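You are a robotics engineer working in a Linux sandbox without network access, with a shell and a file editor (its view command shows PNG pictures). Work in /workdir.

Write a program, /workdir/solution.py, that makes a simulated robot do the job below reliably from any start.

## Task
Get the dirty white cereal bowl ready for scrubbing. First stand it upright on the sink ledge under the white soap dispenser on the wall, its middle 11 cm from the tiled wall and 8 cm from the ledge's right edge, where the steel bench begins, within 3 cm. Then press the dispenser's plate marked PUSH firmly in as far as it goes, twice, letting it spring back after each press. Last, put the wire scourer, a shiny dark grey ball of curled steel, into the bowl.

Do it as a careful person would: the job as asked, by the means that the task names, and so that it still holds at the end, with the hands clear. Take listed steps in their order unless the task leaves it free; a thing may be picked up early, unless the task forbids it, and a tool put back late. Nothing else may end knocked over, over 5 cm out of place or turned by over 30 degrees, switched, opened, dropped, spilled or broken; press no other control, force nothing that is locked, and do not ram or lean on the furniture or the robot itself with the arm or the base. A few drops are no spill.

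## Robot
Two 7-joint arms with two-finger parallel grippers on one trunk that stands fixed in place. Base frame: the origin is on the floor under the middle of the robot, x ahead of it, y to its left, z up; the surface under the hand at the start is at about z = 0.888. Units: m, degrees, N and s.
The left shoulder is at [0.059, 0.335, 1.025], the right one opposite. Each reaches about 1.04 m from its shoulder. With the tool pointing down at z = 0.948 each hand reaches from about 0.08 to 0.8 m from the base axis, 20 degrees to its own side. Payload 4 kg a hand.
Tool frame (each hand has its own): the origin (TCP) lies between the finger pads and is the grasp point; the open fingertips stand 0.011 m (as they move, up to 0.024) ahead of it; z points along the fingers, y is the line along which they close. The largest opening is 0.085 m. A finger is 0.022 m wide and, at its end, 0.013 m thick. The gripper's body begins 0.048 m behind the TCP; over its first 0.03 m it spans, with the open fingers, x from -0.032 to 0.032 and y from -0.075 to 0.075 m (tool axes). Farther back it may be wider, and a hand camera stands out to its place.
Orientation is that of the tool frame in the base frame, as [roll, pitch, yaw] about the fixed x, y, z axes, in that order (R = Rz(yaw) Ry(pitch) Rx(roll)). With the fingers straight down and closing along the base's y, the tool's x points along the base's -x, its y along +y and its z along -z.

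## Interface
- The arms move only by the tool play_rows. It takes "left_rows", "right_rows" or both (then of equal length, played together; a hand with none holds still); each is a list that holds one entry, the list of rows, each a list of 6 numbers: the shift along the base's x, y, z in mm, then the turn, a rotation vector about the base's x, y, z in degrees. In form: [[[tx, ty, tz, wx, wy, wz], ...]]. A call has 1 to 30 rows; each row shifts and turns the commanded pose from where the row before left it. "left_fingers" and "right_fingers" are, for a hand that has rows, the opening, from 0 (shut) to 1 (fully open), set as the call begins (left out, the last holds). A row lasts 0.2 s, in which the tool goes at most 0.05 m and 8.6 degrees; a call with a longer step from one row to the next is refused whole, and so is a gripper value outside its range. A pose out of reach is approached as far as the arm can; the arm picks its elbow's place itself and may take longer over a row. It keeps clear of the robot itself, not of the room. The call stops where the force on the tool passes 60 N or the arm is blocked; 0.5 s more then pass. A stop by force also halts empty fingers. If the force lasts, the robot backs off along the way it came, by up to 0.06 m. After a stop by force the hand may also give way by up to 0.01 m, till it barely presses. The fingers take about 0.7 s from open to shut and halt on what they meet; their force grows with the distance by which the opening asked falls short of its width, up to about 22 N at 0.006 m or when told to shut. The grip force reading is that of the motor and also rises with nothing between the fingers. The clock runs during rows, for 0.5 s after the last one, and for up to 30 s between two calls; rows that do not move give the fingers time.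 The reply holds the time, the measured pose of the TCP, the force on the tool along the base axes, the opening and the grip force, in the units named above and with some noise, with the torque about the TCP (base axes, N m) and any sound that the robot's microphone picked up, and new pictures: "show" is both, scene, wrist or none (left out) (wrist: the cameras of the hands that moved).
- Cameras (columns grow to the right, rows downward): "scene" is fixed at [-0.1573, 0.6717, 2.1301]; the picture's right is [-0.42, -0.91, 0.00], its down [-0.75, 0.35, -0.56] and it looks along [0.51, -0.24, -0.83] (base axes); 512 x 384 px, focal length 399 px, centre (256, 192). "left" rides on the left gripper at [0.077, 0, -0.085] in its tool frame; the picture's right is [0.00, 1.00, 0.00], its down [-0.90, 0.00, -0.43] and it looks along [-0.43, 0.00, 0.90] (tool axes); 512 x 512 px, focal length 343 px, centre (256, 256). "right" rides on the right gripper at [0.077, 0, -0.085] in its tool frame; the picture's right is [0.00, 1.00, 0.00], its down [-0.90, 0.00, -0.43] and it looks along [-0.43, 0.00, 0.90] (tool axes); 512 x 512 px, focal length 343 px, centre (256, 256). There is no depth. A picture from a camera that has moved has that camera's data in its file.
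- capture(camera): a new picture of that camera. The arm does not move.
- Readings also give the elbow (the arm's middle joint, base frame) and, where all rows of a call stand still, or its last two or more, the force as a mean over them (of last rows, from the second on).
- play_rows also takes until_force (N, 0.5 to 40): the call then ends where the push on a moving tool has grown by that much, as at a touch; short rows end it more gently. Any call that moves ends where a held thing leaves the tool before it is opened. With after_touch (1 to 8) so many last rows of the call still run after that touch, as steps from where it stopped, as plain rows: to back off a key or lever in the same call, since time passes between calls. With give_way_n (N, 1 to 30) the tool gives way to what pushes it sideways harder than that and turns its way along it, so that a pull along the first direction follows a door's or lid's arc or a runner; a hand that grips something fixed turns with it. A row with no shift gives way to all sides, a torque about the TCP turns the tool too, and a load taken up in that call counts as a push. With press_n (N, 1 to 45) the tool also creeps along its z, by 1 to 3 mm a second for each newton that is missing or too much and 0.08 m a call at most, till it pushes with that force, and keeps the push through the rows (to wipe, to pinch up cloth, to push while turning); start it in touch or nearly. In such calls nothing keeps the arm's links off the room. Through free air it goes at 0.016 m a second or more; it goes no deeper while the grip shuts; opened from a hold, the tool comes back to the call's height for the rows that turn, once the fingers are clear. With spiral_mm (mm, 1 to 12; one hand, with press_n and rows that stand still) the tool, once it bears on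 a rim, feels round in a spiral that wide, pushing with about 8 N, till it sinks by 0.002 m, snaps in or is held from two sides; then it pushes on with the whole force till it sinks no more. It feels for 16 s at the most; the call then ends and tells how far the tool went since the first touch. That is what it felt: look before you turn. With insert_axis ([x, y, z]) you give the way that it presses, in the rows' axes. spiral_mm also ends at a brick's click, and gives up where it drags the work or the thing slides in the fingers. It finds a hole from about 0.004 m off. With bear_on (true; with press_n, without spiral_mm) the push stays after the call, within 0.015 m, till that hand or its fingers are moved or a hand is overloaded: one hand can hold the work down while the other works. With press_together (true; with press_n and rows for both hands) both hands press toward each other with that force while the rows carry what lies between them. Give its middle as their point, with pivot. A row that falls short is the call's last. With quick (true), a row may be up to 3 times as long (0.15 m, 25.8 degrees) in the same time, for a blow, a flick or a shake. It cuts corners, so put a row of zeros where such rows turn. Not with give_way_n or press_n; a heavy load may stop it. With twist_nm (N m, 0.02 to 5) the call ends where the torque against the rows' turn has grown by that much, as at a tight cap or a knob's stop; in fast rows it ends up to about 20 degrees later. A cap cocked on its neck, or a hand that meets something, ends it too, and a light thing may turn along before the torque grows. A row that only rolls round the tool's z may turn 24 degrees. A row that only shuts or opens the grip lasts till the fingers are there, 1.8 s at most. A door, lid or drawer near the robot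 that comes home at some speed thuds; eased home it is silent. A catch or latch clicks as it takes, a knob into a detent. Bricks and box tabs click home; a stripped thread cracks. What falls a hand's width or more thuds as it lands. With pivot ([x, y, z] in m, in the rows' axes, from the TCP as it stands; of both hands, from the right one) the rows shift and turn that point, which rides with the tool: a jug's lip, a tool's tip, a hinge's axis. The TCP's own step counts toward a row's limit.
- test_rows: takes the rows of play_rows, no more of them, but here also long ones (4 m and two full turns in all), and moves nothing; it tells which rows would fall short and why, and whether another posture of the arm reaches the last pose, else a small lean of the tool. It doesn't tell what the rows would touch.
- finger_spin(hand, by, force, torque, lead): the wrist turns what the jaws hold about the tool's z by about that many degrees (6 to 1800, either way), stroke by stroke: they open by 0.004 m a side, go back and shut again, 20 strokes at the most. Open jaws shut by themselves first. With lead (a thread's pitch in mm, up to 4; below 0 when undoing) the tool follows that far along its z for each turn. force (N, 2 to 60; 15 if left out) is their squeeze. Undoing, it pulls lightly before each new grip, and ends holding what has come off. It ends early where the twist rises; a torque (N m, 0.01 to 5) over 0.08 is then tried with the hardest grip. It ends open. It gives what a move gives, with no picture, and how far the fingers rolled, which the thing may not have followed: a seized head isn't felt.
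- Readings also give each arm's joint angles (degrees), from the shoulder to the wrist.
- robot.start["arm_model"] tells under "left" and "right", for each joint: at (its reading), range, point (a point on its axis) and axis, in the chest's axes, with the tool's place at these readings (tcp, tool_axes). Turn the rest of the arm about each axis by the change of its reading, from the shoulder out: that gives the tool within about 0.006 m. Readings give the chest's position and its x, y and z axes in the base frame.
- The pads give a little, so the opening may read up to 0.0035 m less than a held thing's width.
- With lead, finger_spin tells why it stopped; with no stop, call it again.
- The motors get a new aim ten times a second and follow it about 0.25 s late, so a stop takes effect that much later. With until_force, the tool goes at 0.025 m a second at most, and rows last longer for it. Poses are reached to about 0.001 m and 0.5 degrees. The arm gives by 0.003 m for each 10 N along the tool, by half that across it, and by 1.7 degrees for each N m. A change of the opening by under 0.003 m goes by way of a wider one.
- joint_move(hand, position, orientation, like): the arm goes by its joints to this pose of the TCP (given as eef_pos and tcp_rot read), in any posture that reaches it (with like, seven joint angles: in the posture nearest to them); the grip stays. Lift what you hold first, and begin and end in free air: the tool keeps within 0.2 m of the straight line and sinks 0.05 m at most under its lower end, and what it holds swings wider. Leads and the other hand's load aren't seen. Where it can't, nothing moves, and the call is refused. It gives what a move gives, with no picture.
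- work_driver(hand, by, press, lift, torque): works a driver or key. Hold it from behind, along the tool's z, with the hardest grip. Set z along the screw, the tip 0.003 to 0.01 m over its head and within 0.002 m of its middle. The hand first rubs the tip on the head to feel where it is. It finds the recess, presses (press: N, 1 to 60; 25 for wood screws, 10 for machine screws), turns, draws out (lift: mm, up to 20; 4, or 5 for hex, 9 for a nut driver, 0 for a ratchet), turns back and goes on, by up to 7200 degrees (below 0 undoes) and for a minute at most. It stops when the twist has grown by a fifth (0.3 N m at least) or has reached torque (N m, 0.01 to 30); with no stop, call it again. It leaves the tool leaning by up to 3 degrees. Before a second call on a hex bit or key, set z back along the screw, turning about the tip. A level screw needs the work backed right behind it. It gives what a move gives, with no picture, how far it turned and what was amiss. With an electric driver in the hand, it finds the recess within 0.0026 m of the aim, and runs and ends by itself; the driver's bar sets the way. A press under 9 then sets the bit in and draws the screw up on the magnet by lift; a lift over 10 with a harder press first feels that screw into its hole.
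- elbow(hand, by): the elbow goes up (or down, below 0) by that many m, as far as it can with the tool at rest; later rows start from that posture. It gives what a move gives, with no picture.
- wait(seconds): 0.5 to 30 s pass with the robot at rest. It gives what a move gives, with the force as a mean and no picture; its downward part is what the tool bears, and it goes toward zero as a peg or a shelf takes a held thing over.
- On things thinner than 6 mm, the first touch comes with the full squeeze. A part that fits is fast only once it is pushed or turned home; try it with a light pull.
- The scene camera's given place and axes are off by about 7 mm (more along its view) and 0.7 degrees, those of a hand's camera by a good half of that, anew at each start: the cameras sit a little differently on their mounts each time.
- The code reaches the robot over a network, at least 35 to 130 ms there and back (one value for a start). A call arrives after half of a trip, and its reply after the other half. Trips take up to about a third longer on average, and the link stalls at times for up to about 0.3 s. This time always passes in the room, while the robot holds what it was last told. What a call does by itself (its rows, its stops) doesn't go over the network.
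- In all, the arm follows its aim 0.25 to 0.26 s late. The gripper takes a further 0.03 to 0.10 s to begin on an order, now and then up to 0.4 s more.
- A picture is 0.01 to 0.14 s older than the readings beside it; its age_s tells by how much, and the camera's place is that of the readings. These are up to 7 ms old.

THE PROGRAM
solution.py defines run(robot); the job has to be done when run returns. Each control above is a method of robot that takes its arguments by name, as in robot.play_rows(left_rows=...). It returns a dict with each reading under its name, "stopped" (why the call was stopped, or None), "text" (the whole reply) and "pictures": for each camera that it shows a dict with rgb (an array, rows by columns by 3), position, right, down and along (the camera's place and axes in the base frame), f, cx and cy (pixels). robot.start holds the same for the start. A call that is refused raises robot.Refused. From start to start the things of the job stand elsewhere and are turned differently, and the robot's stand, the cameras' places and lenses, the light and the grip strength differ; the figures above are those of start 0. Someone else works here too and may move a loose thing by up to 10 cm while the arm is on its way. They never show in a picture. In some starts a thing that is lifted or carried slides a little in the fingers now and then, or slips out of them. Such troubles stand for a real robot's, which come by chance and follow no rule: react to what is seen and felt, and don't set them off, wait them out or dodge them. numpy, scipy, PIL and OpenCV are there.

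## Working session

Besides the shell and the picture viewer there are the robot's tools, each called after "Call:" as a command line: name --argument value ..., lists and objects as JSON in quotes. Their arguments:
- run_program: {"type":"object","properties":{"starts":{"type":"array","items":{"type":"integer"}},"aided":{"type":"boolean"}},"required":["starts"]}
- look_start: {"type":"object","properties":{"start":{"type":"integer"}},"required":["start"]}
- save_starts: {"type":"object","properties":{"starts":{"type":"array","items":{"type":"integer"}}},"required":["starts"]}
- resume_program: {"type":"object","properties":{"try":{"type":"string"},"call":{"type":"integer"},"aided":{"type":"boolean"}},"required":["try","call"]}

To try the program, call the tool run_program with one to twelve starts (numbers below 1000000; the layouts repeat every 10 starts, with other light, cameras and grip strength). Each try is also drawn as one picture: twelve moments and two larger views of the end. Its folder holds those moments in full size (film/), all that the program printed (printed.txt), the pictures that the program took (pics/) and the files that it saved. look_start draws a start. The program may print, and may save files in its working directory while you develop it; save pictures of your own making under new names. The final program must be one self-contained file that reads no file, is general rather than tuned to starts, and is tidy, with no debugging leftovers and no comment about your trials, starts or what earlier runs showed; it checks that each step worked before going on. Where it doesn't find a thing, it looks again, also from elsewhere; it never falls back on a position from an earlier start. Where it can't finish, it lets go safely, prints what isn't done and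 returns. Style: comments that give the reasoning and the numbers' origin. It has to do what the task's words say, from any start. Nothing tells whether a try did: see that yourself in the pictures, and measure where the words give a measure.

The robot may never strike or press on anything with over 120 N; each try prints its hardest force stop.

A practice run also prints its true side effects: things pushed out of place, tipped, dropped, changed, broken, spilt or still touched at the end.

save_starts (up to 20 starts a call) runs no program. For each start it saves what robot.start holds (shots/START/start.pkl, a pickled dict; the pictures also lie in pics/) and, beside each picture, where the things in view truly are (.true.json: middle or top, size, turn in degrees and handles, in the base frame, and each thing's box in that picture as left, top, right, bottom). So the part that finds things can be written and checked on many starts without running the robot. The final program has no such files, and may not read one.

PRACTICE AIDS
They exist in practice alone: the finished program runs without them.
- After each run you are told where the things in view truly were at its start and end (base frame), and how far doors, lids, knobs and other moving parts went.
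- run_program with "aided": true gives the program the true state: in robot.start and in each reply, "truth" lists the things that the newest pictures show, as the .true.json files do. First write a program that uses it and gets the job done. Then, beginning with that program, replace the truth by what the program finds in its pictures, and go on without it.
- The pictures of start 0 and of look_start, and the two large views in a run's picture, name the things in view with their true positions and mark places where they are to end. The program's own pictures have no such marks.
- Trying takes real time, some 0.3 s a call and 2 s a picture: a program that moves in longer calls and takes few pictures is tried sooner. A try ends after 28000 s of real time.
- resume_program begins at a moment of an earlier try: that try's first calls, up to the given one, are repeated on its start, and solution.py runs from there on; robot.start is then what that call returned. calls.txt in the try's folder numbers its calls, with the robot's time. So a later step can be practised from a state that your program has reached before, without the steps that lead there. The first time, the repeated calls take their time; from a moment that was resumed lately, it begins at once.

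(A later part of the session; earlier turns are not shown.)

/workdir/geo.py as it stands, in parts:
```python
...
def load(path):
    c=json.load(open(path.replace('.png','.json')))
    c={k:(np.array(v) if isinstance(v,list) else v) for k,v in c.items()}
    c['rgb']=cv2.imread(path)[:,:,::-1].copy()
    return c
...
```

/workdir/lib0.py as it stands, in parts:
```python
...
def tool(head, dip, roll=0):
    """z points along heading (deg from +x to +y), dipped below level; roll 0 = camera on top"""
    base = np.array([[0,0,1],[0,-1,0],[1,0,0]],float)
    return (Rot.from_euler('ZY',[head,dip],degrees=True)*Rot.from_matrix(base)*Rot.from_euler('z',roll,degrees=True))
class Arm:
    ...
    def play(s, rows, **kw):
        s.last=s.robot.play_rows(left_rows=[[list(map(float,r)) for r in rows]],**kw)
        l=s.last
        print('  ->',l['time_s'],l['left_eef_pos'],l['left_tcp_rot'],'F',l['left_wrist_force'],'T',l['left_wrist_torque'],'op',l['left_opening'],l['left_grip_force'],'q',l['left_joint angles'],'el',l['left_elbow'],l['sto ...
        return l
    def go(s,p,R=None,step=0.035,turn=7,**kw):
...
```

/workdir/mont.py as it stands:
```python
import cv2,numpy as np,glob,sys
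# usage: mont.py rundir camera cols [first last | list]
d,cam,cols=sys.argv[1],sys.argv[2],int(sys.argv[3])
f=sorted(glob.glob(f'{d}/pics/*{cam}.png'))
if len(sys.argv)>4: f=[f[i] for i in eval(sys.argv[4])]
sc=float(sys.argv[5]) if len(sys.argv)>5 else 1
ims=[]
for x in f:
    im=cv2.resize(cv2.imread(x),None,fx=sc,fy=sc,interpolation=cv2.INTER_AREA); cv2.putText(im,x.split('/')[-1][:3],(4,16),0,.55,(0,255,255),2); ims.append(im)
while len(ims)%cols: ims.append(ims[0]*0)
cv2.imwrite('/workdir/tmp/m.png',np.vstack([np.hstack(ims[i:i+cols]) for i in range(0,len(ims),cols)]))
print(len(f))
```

```bash
cd /workdir; sed -e "s/ q \[.*el \[[^]]*\]//" -e "s/'//g" -e 's/, / /g' runs/004_start0/printed.txt | grep -v '^right\|^chest\|^left_' | head -82 | cut -c1-170; python3 mont.py runs/004_start0 left 5 "range(1,21)" 0.75
```

```text
  -> 5.5 [0.3477 0.417 1.1796] [179.8 0.0 -0.1] F [0.1 -0.2 0.3] T [0.0 -0.05 0.02] op 0.0851 0.1 None
  -> 8.0 [0.4996 0.2491 1.17] [-180.0 -59.9 0.1] F [-0.7 -0.1 -0.8] T [-0.03 0.01 -0.03] op 0.0851 0.1 None
  -> 10.4 [0.5511 0.4207 1.1999] [180.0 -65.1 0.1] F [0.2 0.5 -0.5] T [0.0 0.01 -0.02] op 0.0851 0.1 None
  -> 13.0 [0.3259 0.4859 1.0295] [159.8 -0.2 30.3] F [-1.0 -0.3 0.5] T [0.04 -0.06 0.03] op 0.0473 0.0 None
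     TRUE {name: cereal bowl centre: [0.38 0.395 0.914] yaw: -90.0 tilt: 0 foot_top_z: [0.88 0.948]}
  -> 14.0 [0.3391 0.4666 0.9731] [160.3 0.2 29.7] F [-0.2 0.5 0.5] T [0.01 -0.02 0.0] op 0.0473 0.1 None
  -> 16.2 [0.3465 0.4545 0.9363] [160.0 0.0 30.0] F [0.9 -0.2 0.2] T [-0.01 0.0 0.01] op 0.0473 0.1 None
  -> 18.3 [0.3464 0.4542 0.9352] [160.2 0.0 30.0] F [0.1 0.4 0.0] T [0.09 0.13 0.01] op 0.0107 21.8 None
     TRUE {name: cereal bowl centre: [0.382 0.392 0.914] yaw: -90.0 tilt: 0 foot_top_z: [0.88 0.949]}
  -> 19.7 [0.3459 0.4549 0.9621] [160.1 0.1 30.0] F [0.3 0.0 -3.8] T [0.21 0.1 0.03] op 0.0107 21.6 None
  -> 21.3 [0.346 0.4549 0.9617] [160.1 0.1 30.1] F [0.0 0.5 -2.3] T [0.19 0.12 0.02] op 0.0107 22.0 None
     TRUE {name: cereal bowl centre: [0.382 0.393 0.941] yaw: -90.0 tilt: 0 foot_top_z: [0.906 0.975]}
  -> 26.0 [0.7218 0.3829 0.9616] [159.6 -0.1 80.0] F [-0.3 -0.3 -3.6] T [0.05 0.22 -0.03] op 0.0107 22.1 None
     TRUE {name: cereal bowl centre: [0.792 0.37 0.941] yaw: -40.0 tilt: 0 foot_top_z: [0.907 0.976]}
  -> 28.9 [0.7218 0.3819 0.9348] [159.6 0.0 80.0] F [-0.2 0.9 -2.6] T [0.01 0.21 0.0] op 0.0107 21.5 stopped in row 12 (left hand): the force on the tool changed by as mu
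  -> 30.0 [0.7218 0.3819 0.9348] [159.6 0.0 80.0] F [0.0 0.4 -2.9] T [0.04 0.17 -0.03] op 0.0107 21.6 None
     TRUE {name: cereal bowl centre: [0.793 0.369 0.914] yaw: -40.0 tilt: 0 foot_top_z: [0.88 0.949]}
  -> 32.0 [0.7218 0.3818 0.9348] [159.6 0.0 80.0] F [-0.5 -0.8 -0.6] T [-0.01 0.02 0.01] op 0.0426 0.1 None
     TRUE {name: cereal bowl centre: [0.793 0.369 0.914] yaw: -40.0 tilt: 0 foot_top_z: [0.88 0.948]}
  -> 33.2 [0.6948 0.386 1.0114] [159.8 -0.3 80.1] F [-0.2 -0.1 0.6] T [0.01 0.05 -0.02] op 0.0419 0.1 None
     TRUE {name: cereal bowl centre: [0.793 0.369 0.914] yaw: -40.0 tilt: 0 foot_top_z: [0.88 0.948]}
  -> 36.5 [0.6599 0.3709 1.0993] [-179.6 -54.8 0.2] F [1.0 -0.1 -1.0] T [-0.02 0.01 0.0] op 0.0419 0.1 None
  -> 40.4 [0.6865 0.3601 1.1709] [-144.9 -90.0 -35.4] F [-0.2 0.6 0.4] T [-0.03 0.04 -0.01] op 0.0419 0.0 None
  -> 41.3 [0.7505 0.3595 1.17] [-29.9 -89.9 -150.3] F [-0.7 0.1 -0.6] T [0.0 -0.04 0.01] op 0.0001 16.8 None
  -> 44.7 [0.774 0.3598 1.1688] [-34.9 -89.9 -145.3] F [-1.0 -0.2 0.4] T [0.03 0.0 0.0] op 0.0001 12.4 stopped in row 14 (left hand): the force on the tool changed by as 
     TRUE {name: dish soap dispenser push pad centre: [0.804 0.36 1.172] now: 0.0013}
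  -> 46.1 [0.7754 0.3599 1.1691] [-99.2 -89.9 -81.1] F [-2.2 -0.2 -0.6] T [-0.01 0.01 -0.03] op 0.0001 12.0 None
     TRUE {name: dish soap dispenser push pad centre: [0.805 0.36 1.172] now: 0.0026}
  -> 47.5 [0.7773 0.36 1.1692] [-109.4 -89.9 -70.8] F [-2.4 0.2 0.1] T [-0.01 0.04 -0.03] op 0.0001 11.9 None
     TRUE {name: dish soap dispenser push pad centre: [0.807 0.36 1.172] now: 0.0045}
  -> 48.8 [0.7789 0.3599 1.1691] [-65.3 -89.9 -114.9] F [-4.1 -0.5 0.2] T [0.04 0.03 0.0] op 0.0001 12.6 None
     TRUE {name: dish soap dispenser push pad centre: [0.809 0.36 1.172] now: 0.0061}
  -> 50.2 [0.7802 0.3602 1.1693] [-69.3 -89.9 -110.9] F [-5.9 1.6 -0.4] T [0.0 0.04 0.0] op 0.0001 11.6 None
     TRUE {name: dish soap dispenser push pad centre: [0.81 0.36 1.172] now: 0.0076}
  -> 51.5 [0.7822 0.36 1.1693] [-74.7 -89.9 -105.5] F [-6.8 0.4 0.3] T [0.02 0.02 0.02] op 0.0001 12.1 None
     TRUE {name: dish soap dispenser push pad centre: [0.812 0.36 1.172] now: 0.0092}
  -> 52.9 [0.7834 0.36 1.1693] [-77.8 -89.9 -102.4] F [-7.9 -0.2 -0.8] T [0.05 0.02 0.03] op 0.0001 12.3 None
     TRUE {name: dish soap dispenser push pad centre: [0.813 0.36 1.172] now: 0.0106}
  -> 54.2 [0.7848 0.3598 1.1693] [-81.5 -89.9 -98.7] F [-9.0 0.5 -0.2] T [-0.01 0.04 0.01] op 0.0001 12.9 None
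     TRUE {name: dish soap dispenser push pad centre: [0.815 0.36 1.172] now: 0.012}
  -> 55.6 [0.7848 0.3599 1.1693] [-89.1 -89.9 -91.1] F [-14.9 1.1 -0.1] T [-0.01 0.03 0.03] op 0.0001 12.5 None
     TRUE {name: dish soap dispenser push pad centre: [0.815 0.36 1.172] now: 0.012}
  -> 56.9 [0.7848 0.3598 1.1693] [-91.0 -89.9 -89.3] F [-17.1 0.7 -0.9] T [-0.03 0.04 0.01] op 0.0001 12.5 None
     TRUE {name: dish soap dispenser push pad centre: [0.815 0.36 1.172] now: 0.012}
  -> 58.3 [0.7849 0.3598 1.1693] [-97.2 -89.9 -83.0] F [-22.9 1.2 0.3] T [-0.05 0.01 0.03] op 0.0001 12.3 None
     TRUE {name: dish soap dispenser push pad centre: [0.815 0.36 1.172] now: 0.012}
  -> 59.7 [0.7849 0.3599 1.1693] [-129.8 -89.8 -50.5] F [-27.9 0.9 0.3] T [-0.03 0.06 0.01] op 0.0001 12.0 None
     TRUE {name: dish soap dispenser push pad centre: [0.815 0.36 1.172] now: 0.012}
  -> 61.0 [0.785 0.3599 1.1693] [-132.0 -89.8 -48.3] F [-34.1 0.5 0.1] T [-0.02 0.03 0.02] op 0.0001 12.3 None
     TRUE {name: dish soap dispenser push pad centre: [0.815 0.36 1.172] now: 0.012}
time_s: 61.0
left joints allow a turn about the tools z of: [350.0 -350.0]
  -> 61.9 [0.7643 0.3598 1.1701] [-36.7 -89.9 -143.6] F [0.0 0.0 -0.7] T [0.01 -0.03 -0.03] op 0.0001 16.6 None
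     TRUE {name: dish soap dispenser push pad centre: [0.802 0.36 1.172] now: -0.0}
  -> 63.0 [0.6756 0.3609 1.1711] [-32.2 -89.9 -148.1] F [0.4 0.5 0.4] T [0.0 0.0 -0.03] op 0.0001 16.9 None
  -> 65.0 [0.5003 0.4492 1.1184] [-179.7 -54.9 19.8] F [0.6 0.6 0.3] T [0.0 -0.01 -0.01] op 0.085 0.0 None
  -> 67.6 [0.5005 0.7805 1.0804] [179.7 -62.9 45.3] F [1.5 0.3 0.0] T [-0.03 0.04 -0.01] op 0.085 0.1 None
  -> 69.8 [0.6709 0.9491 0.9783] [157.4 -61.6 65.6] F [0.9 0.1 0.3] T [-0.02 0.06 0.01] op 0.085 0.0 None
  -> 71.1 [0.7254 0.9938 0.9437] [156.4 -61.5 66.5] F [0.4 0.1 -0.3] T [0.01 0.01 0.0] op 0.085 0.0 None
  -> 74.3 [0.7675 1.0311 0.9163] [157.4 -61.6 65.1] F [0.1 -0.8 0.9] T [0.0 0.04 0.05] op 0.085 0.1 None
     TRUE {name: wire scourer centre: [0.773 1.031 0.905] top_z: 0.931}
     TRUE {name: wad of empty wrappers centre: [0.821 1.072 0.912] top_z: 0.958}
     TRUE {name: scouring pad centre: [0.841 0.999 0.918] top_z: 0.94}
     TRUE {name: scouring pad centre: [0.821 0.974 0.895] top_z: 0.911}
     TRUE {name: empty descaler sachet centre: [0.814 1.103 0.961] top_z: 0.99}
     TRUE {name: microfibre cloth centre: [0.693 1.099 0.901] top_z: 0.954}
     TRUE {name: cream cleaner bottle centre: [0.811 0.904 1.028] yaw: -18.0 tilt: 0 foot_top_z: [0.88 1.176]}
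  -> 77.5 [0.7668 1.0311 0.9176] [156.9 -61.8 65.6] F [0.0 -0.2 1.8] T [-0.01 -0.03 0.02] op 0.0173 18.7 None
     TRUE {name: wire scourer centre: [0.778 1.037 0.904] top_z: 0.933}
     TRUE {name: wad of empty wrappers centre: [0.824 1.079 0.913] top_z: 0.957}
     TRUE {name: scouring pad centre: [0.84 0.995 0.919] top_z: 0.937}
     TRUE {name: scouring pad centre: [0.821 0.972 0.894] top_z: 0.907}
     TRUE {name: microfibre cloth centre: [0.696 1.096 0.9] top_z: 0.952}
     TRUE {name: empty descaler sachet centre: [0.815 1.109 0.966] top_z: 0.997}
     TRUE {name: cream cleaner bottle centre: [0.811 0.904 1.028] yaw: -18.0 tilt: 0 foot_top_z: [0.88 1.176]}
  -> 79.2 [0.7544 1.0178 0.9537] [157.0 -61.6 65.5] F [-0.4 -0.5 -0.8] T [0.0 -0.04 0.01] op 0.0165 16.7 None
     TRUE {name: wire scourer centre: [0.765 1.024 0.939] top_z: 0.968}
     TRUE {name: scouring pad centre: [0.84 0.995 0.919] top_z: 0.937}
     TRUE {name: wad of empty wrappers centre: [0.822 1.077 0.912] top_z: 0.958}
     TRUE {name: scouring pad centre: [0.821 0.972 0.894] top_z: 0.907}
     TRUE {name: microfibre cloth centre: [0.696 1.096 0.9] top_z: 0.953}
     TRUE {name: empty descaler sachet centre: [0.807 1.125 0.923] top_z: 0.958}
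20
```

View /workdir/tmp/m.png

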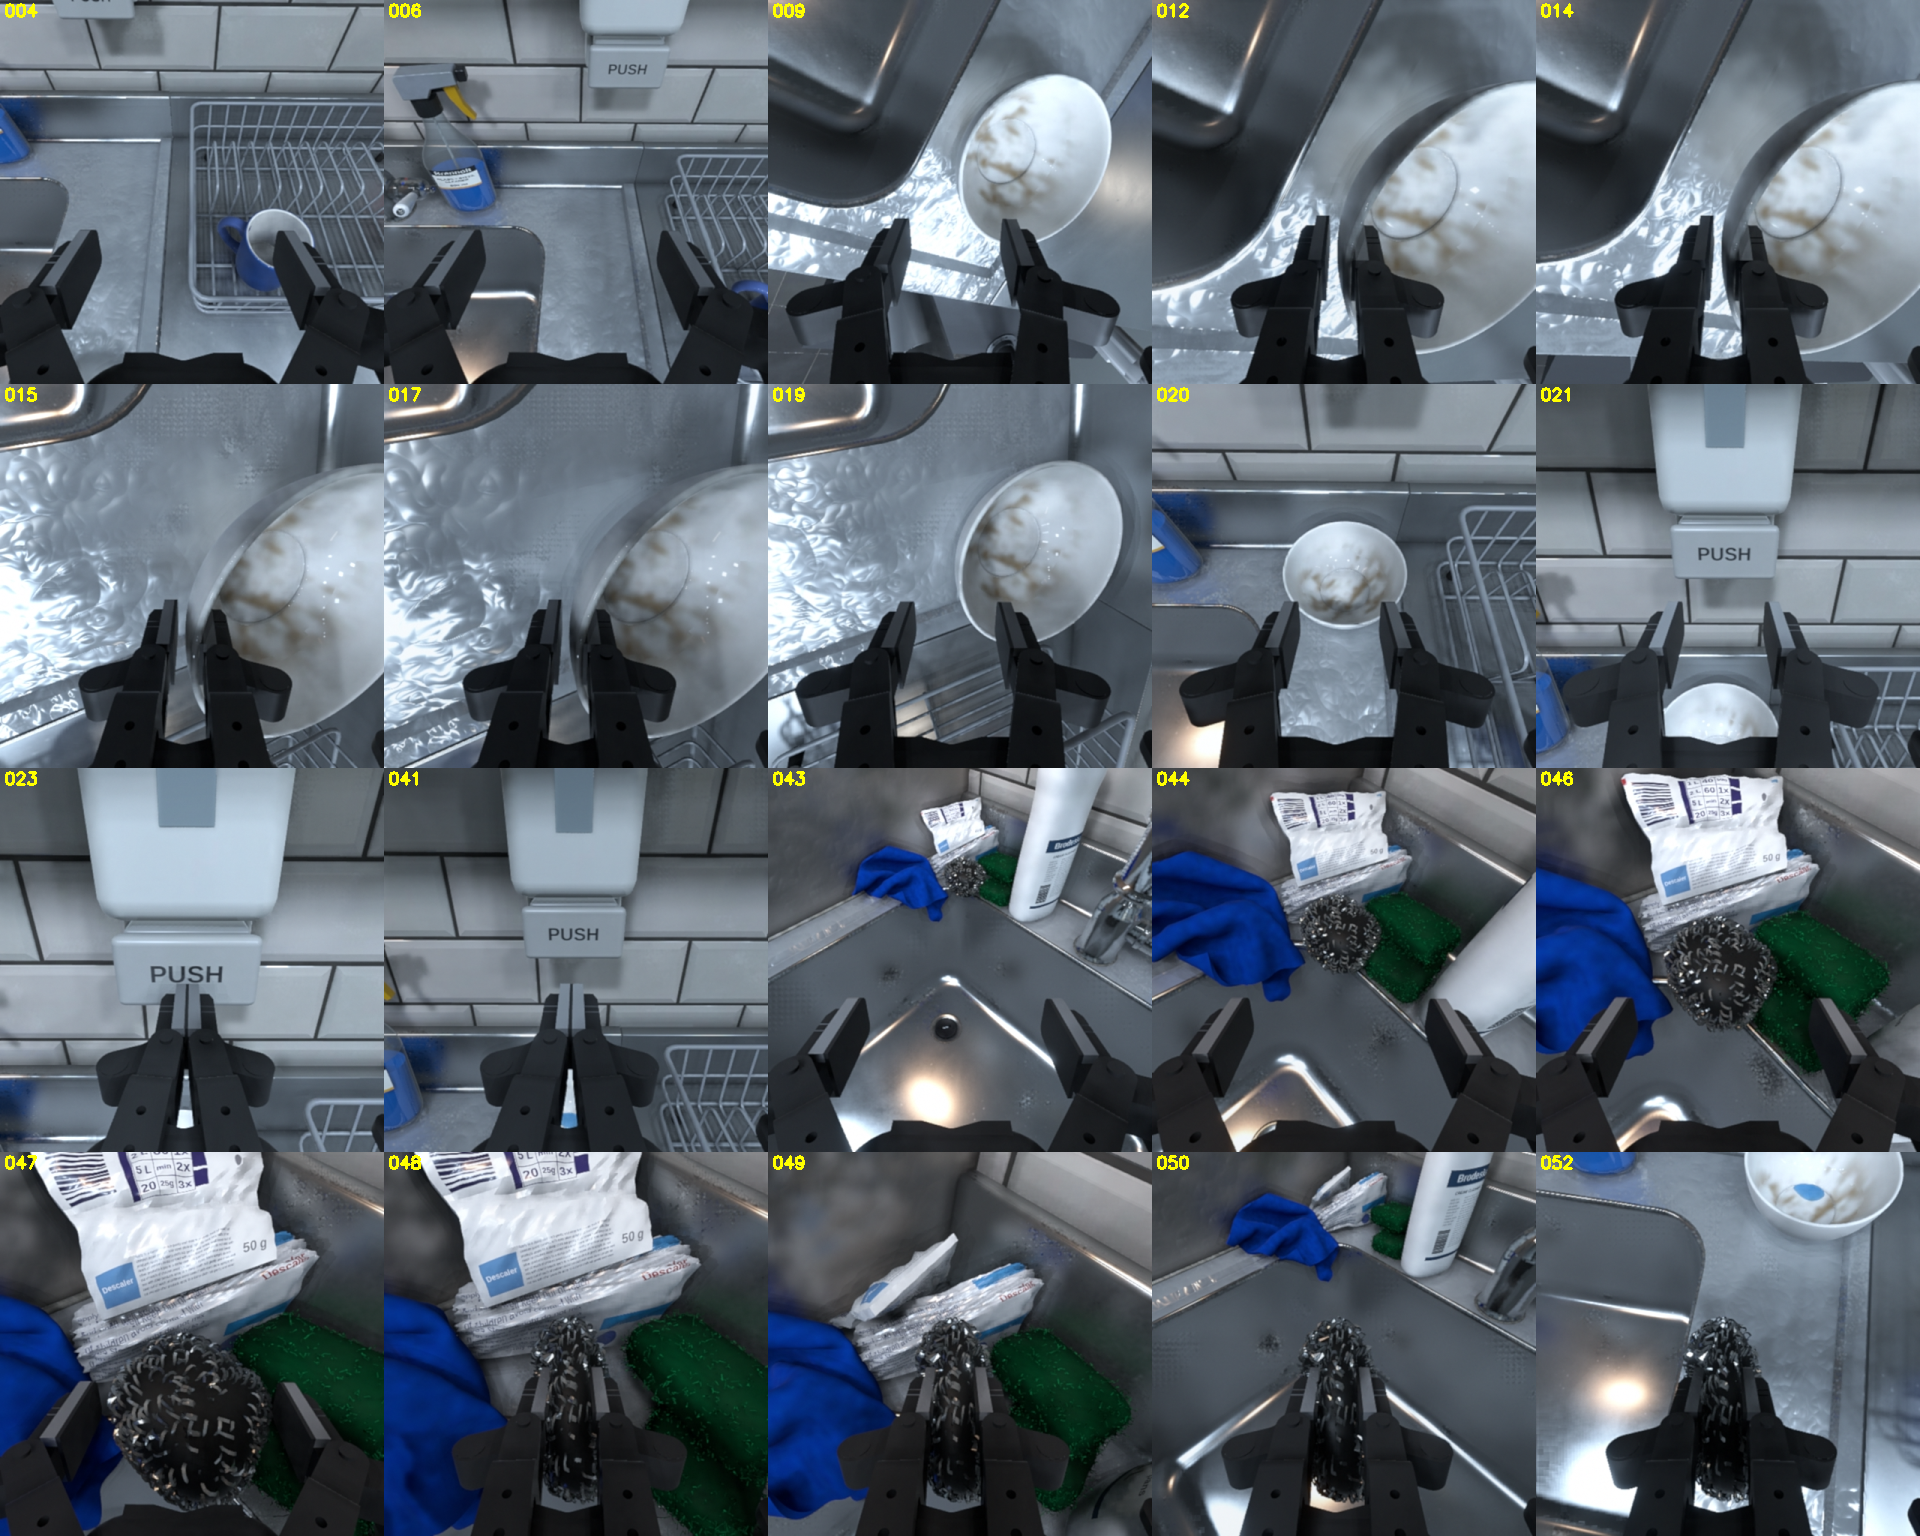

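```bash
cd /workdir
cat lib0.py | sed "s/        print('  ->'.*/        if l['stopped']: print('STOP',l['stopped'][:80],l['left_wrist_force'])/" > lib1.py
cat lib1.py > solution.py; python3 - <<'EOF'
import pickle
V={0:dict(),10:dict(short=.020),1:dict(roll=0),11:dict(short=.024),3:dict(head=34,dip=24),13:dict(short=.012),4:dict(dz=.018),14:dict(roll=-22),2:dict(op=.9),12:dict(sq=.3),5:dict(head=46),15:dict(dz=.005)}
K={}
for i,v in V.items():
    K[round(float(pickle.load(open(f'/workdir/shots/{i}/start.pkl','rb'))['pictures']['scene']['position'][0]),4)]=v
open('/workdir/solution.py','a').write(f'K={K}\n')
EOF
cat >> solution.py <<'EOF'
def T(r,name):
    for t in r['truth']:
        if t['name']==name: return t
def run(robot):
    a=Arm(robot)
    P=dict(short=.016,dz=.012,roll=-12,head=40,dip=26,op=1,sq=.45); v=K[round(float(robot.start['pictures']['scene']['position'][0]),4)]; P.update(v); print('VAR',v)
    pad=np.array(T(robot.start,'dish soap dispenser push pad')['handles'][0]); off=pad-[0.796,0.36,1.17]
    q7=robot.start['left_joint angles'][6]
    sg=1 if q7<0 else -1
    a.play([[0,0,-100/24,0,0,-sg*7.5]]*24)
    a.go(np.array([0.47,0.5,1.12])+off,tool(20,40),left_fingers=P['op'])
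    a.go(np.array([0.50,0.78,1.08])+off,tool(45,27),show='wrist')
    s=np.array(T(a.last,'wire scourer')['centre'])
    ref=[(t['name'],np.array(t['centre'])) for t in a.last['truth'] if any(n in t['name'] for n in('scour','cloth','cleaner bottle','wrapper','sachet'))]
    def rep(tag):
        o=[]
        for n,c in sorted(ref,key=lambda x:x[0]):
            d=[np.linalg.norm(np.array(t['centre'])-c) for t in a.last['truth'] if t['name']==n]
            o.append(f"{n.split()[-1]} {min(d)*1000:.0f}" if d else n+'?')
        t=T(a.last,'wire scourer')
        print(tag,' '.join(o),'| inhand',np.round(a.R.inv().apply(np.array(t['centre'])-a.p)*1000) if t else None,a.last['left_opening'],a.last['left_grip_force'])
    R=tool(P['head'],P['dip'],P['roll']); g=s+[0,0,P['dz']]-R.apply([0,0,P['short']])
    a.go(g-R.apply([0,0,0.13]),R,show='wrist')
    a.go(g-R.apply([0,0,0.055]),R,show='wrist')
    a.go(g,R,step=0.005,until_force=6,show='wrist'); rep('in   ')
    b=-R.apply([0,0,2.])
    a.play([[0]*6]+[list(b)+[0,0,0]]*3+[[0]*6],left_fingers=P['sq'],show='wrist'); rep('close')
    a.go(a.p+[0,0,0.02]-R.apply([0,0,0.03]),step=0.008); rep('lift ')
    a.play([[0]*6]*5,left_fingers=0,show='wrist'); rep('shut ')
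    a.go(np.array([0.50,0.78,1.02])+off,tool(45,27)); rep('away ')
EOF
```

```text
(no output)
```

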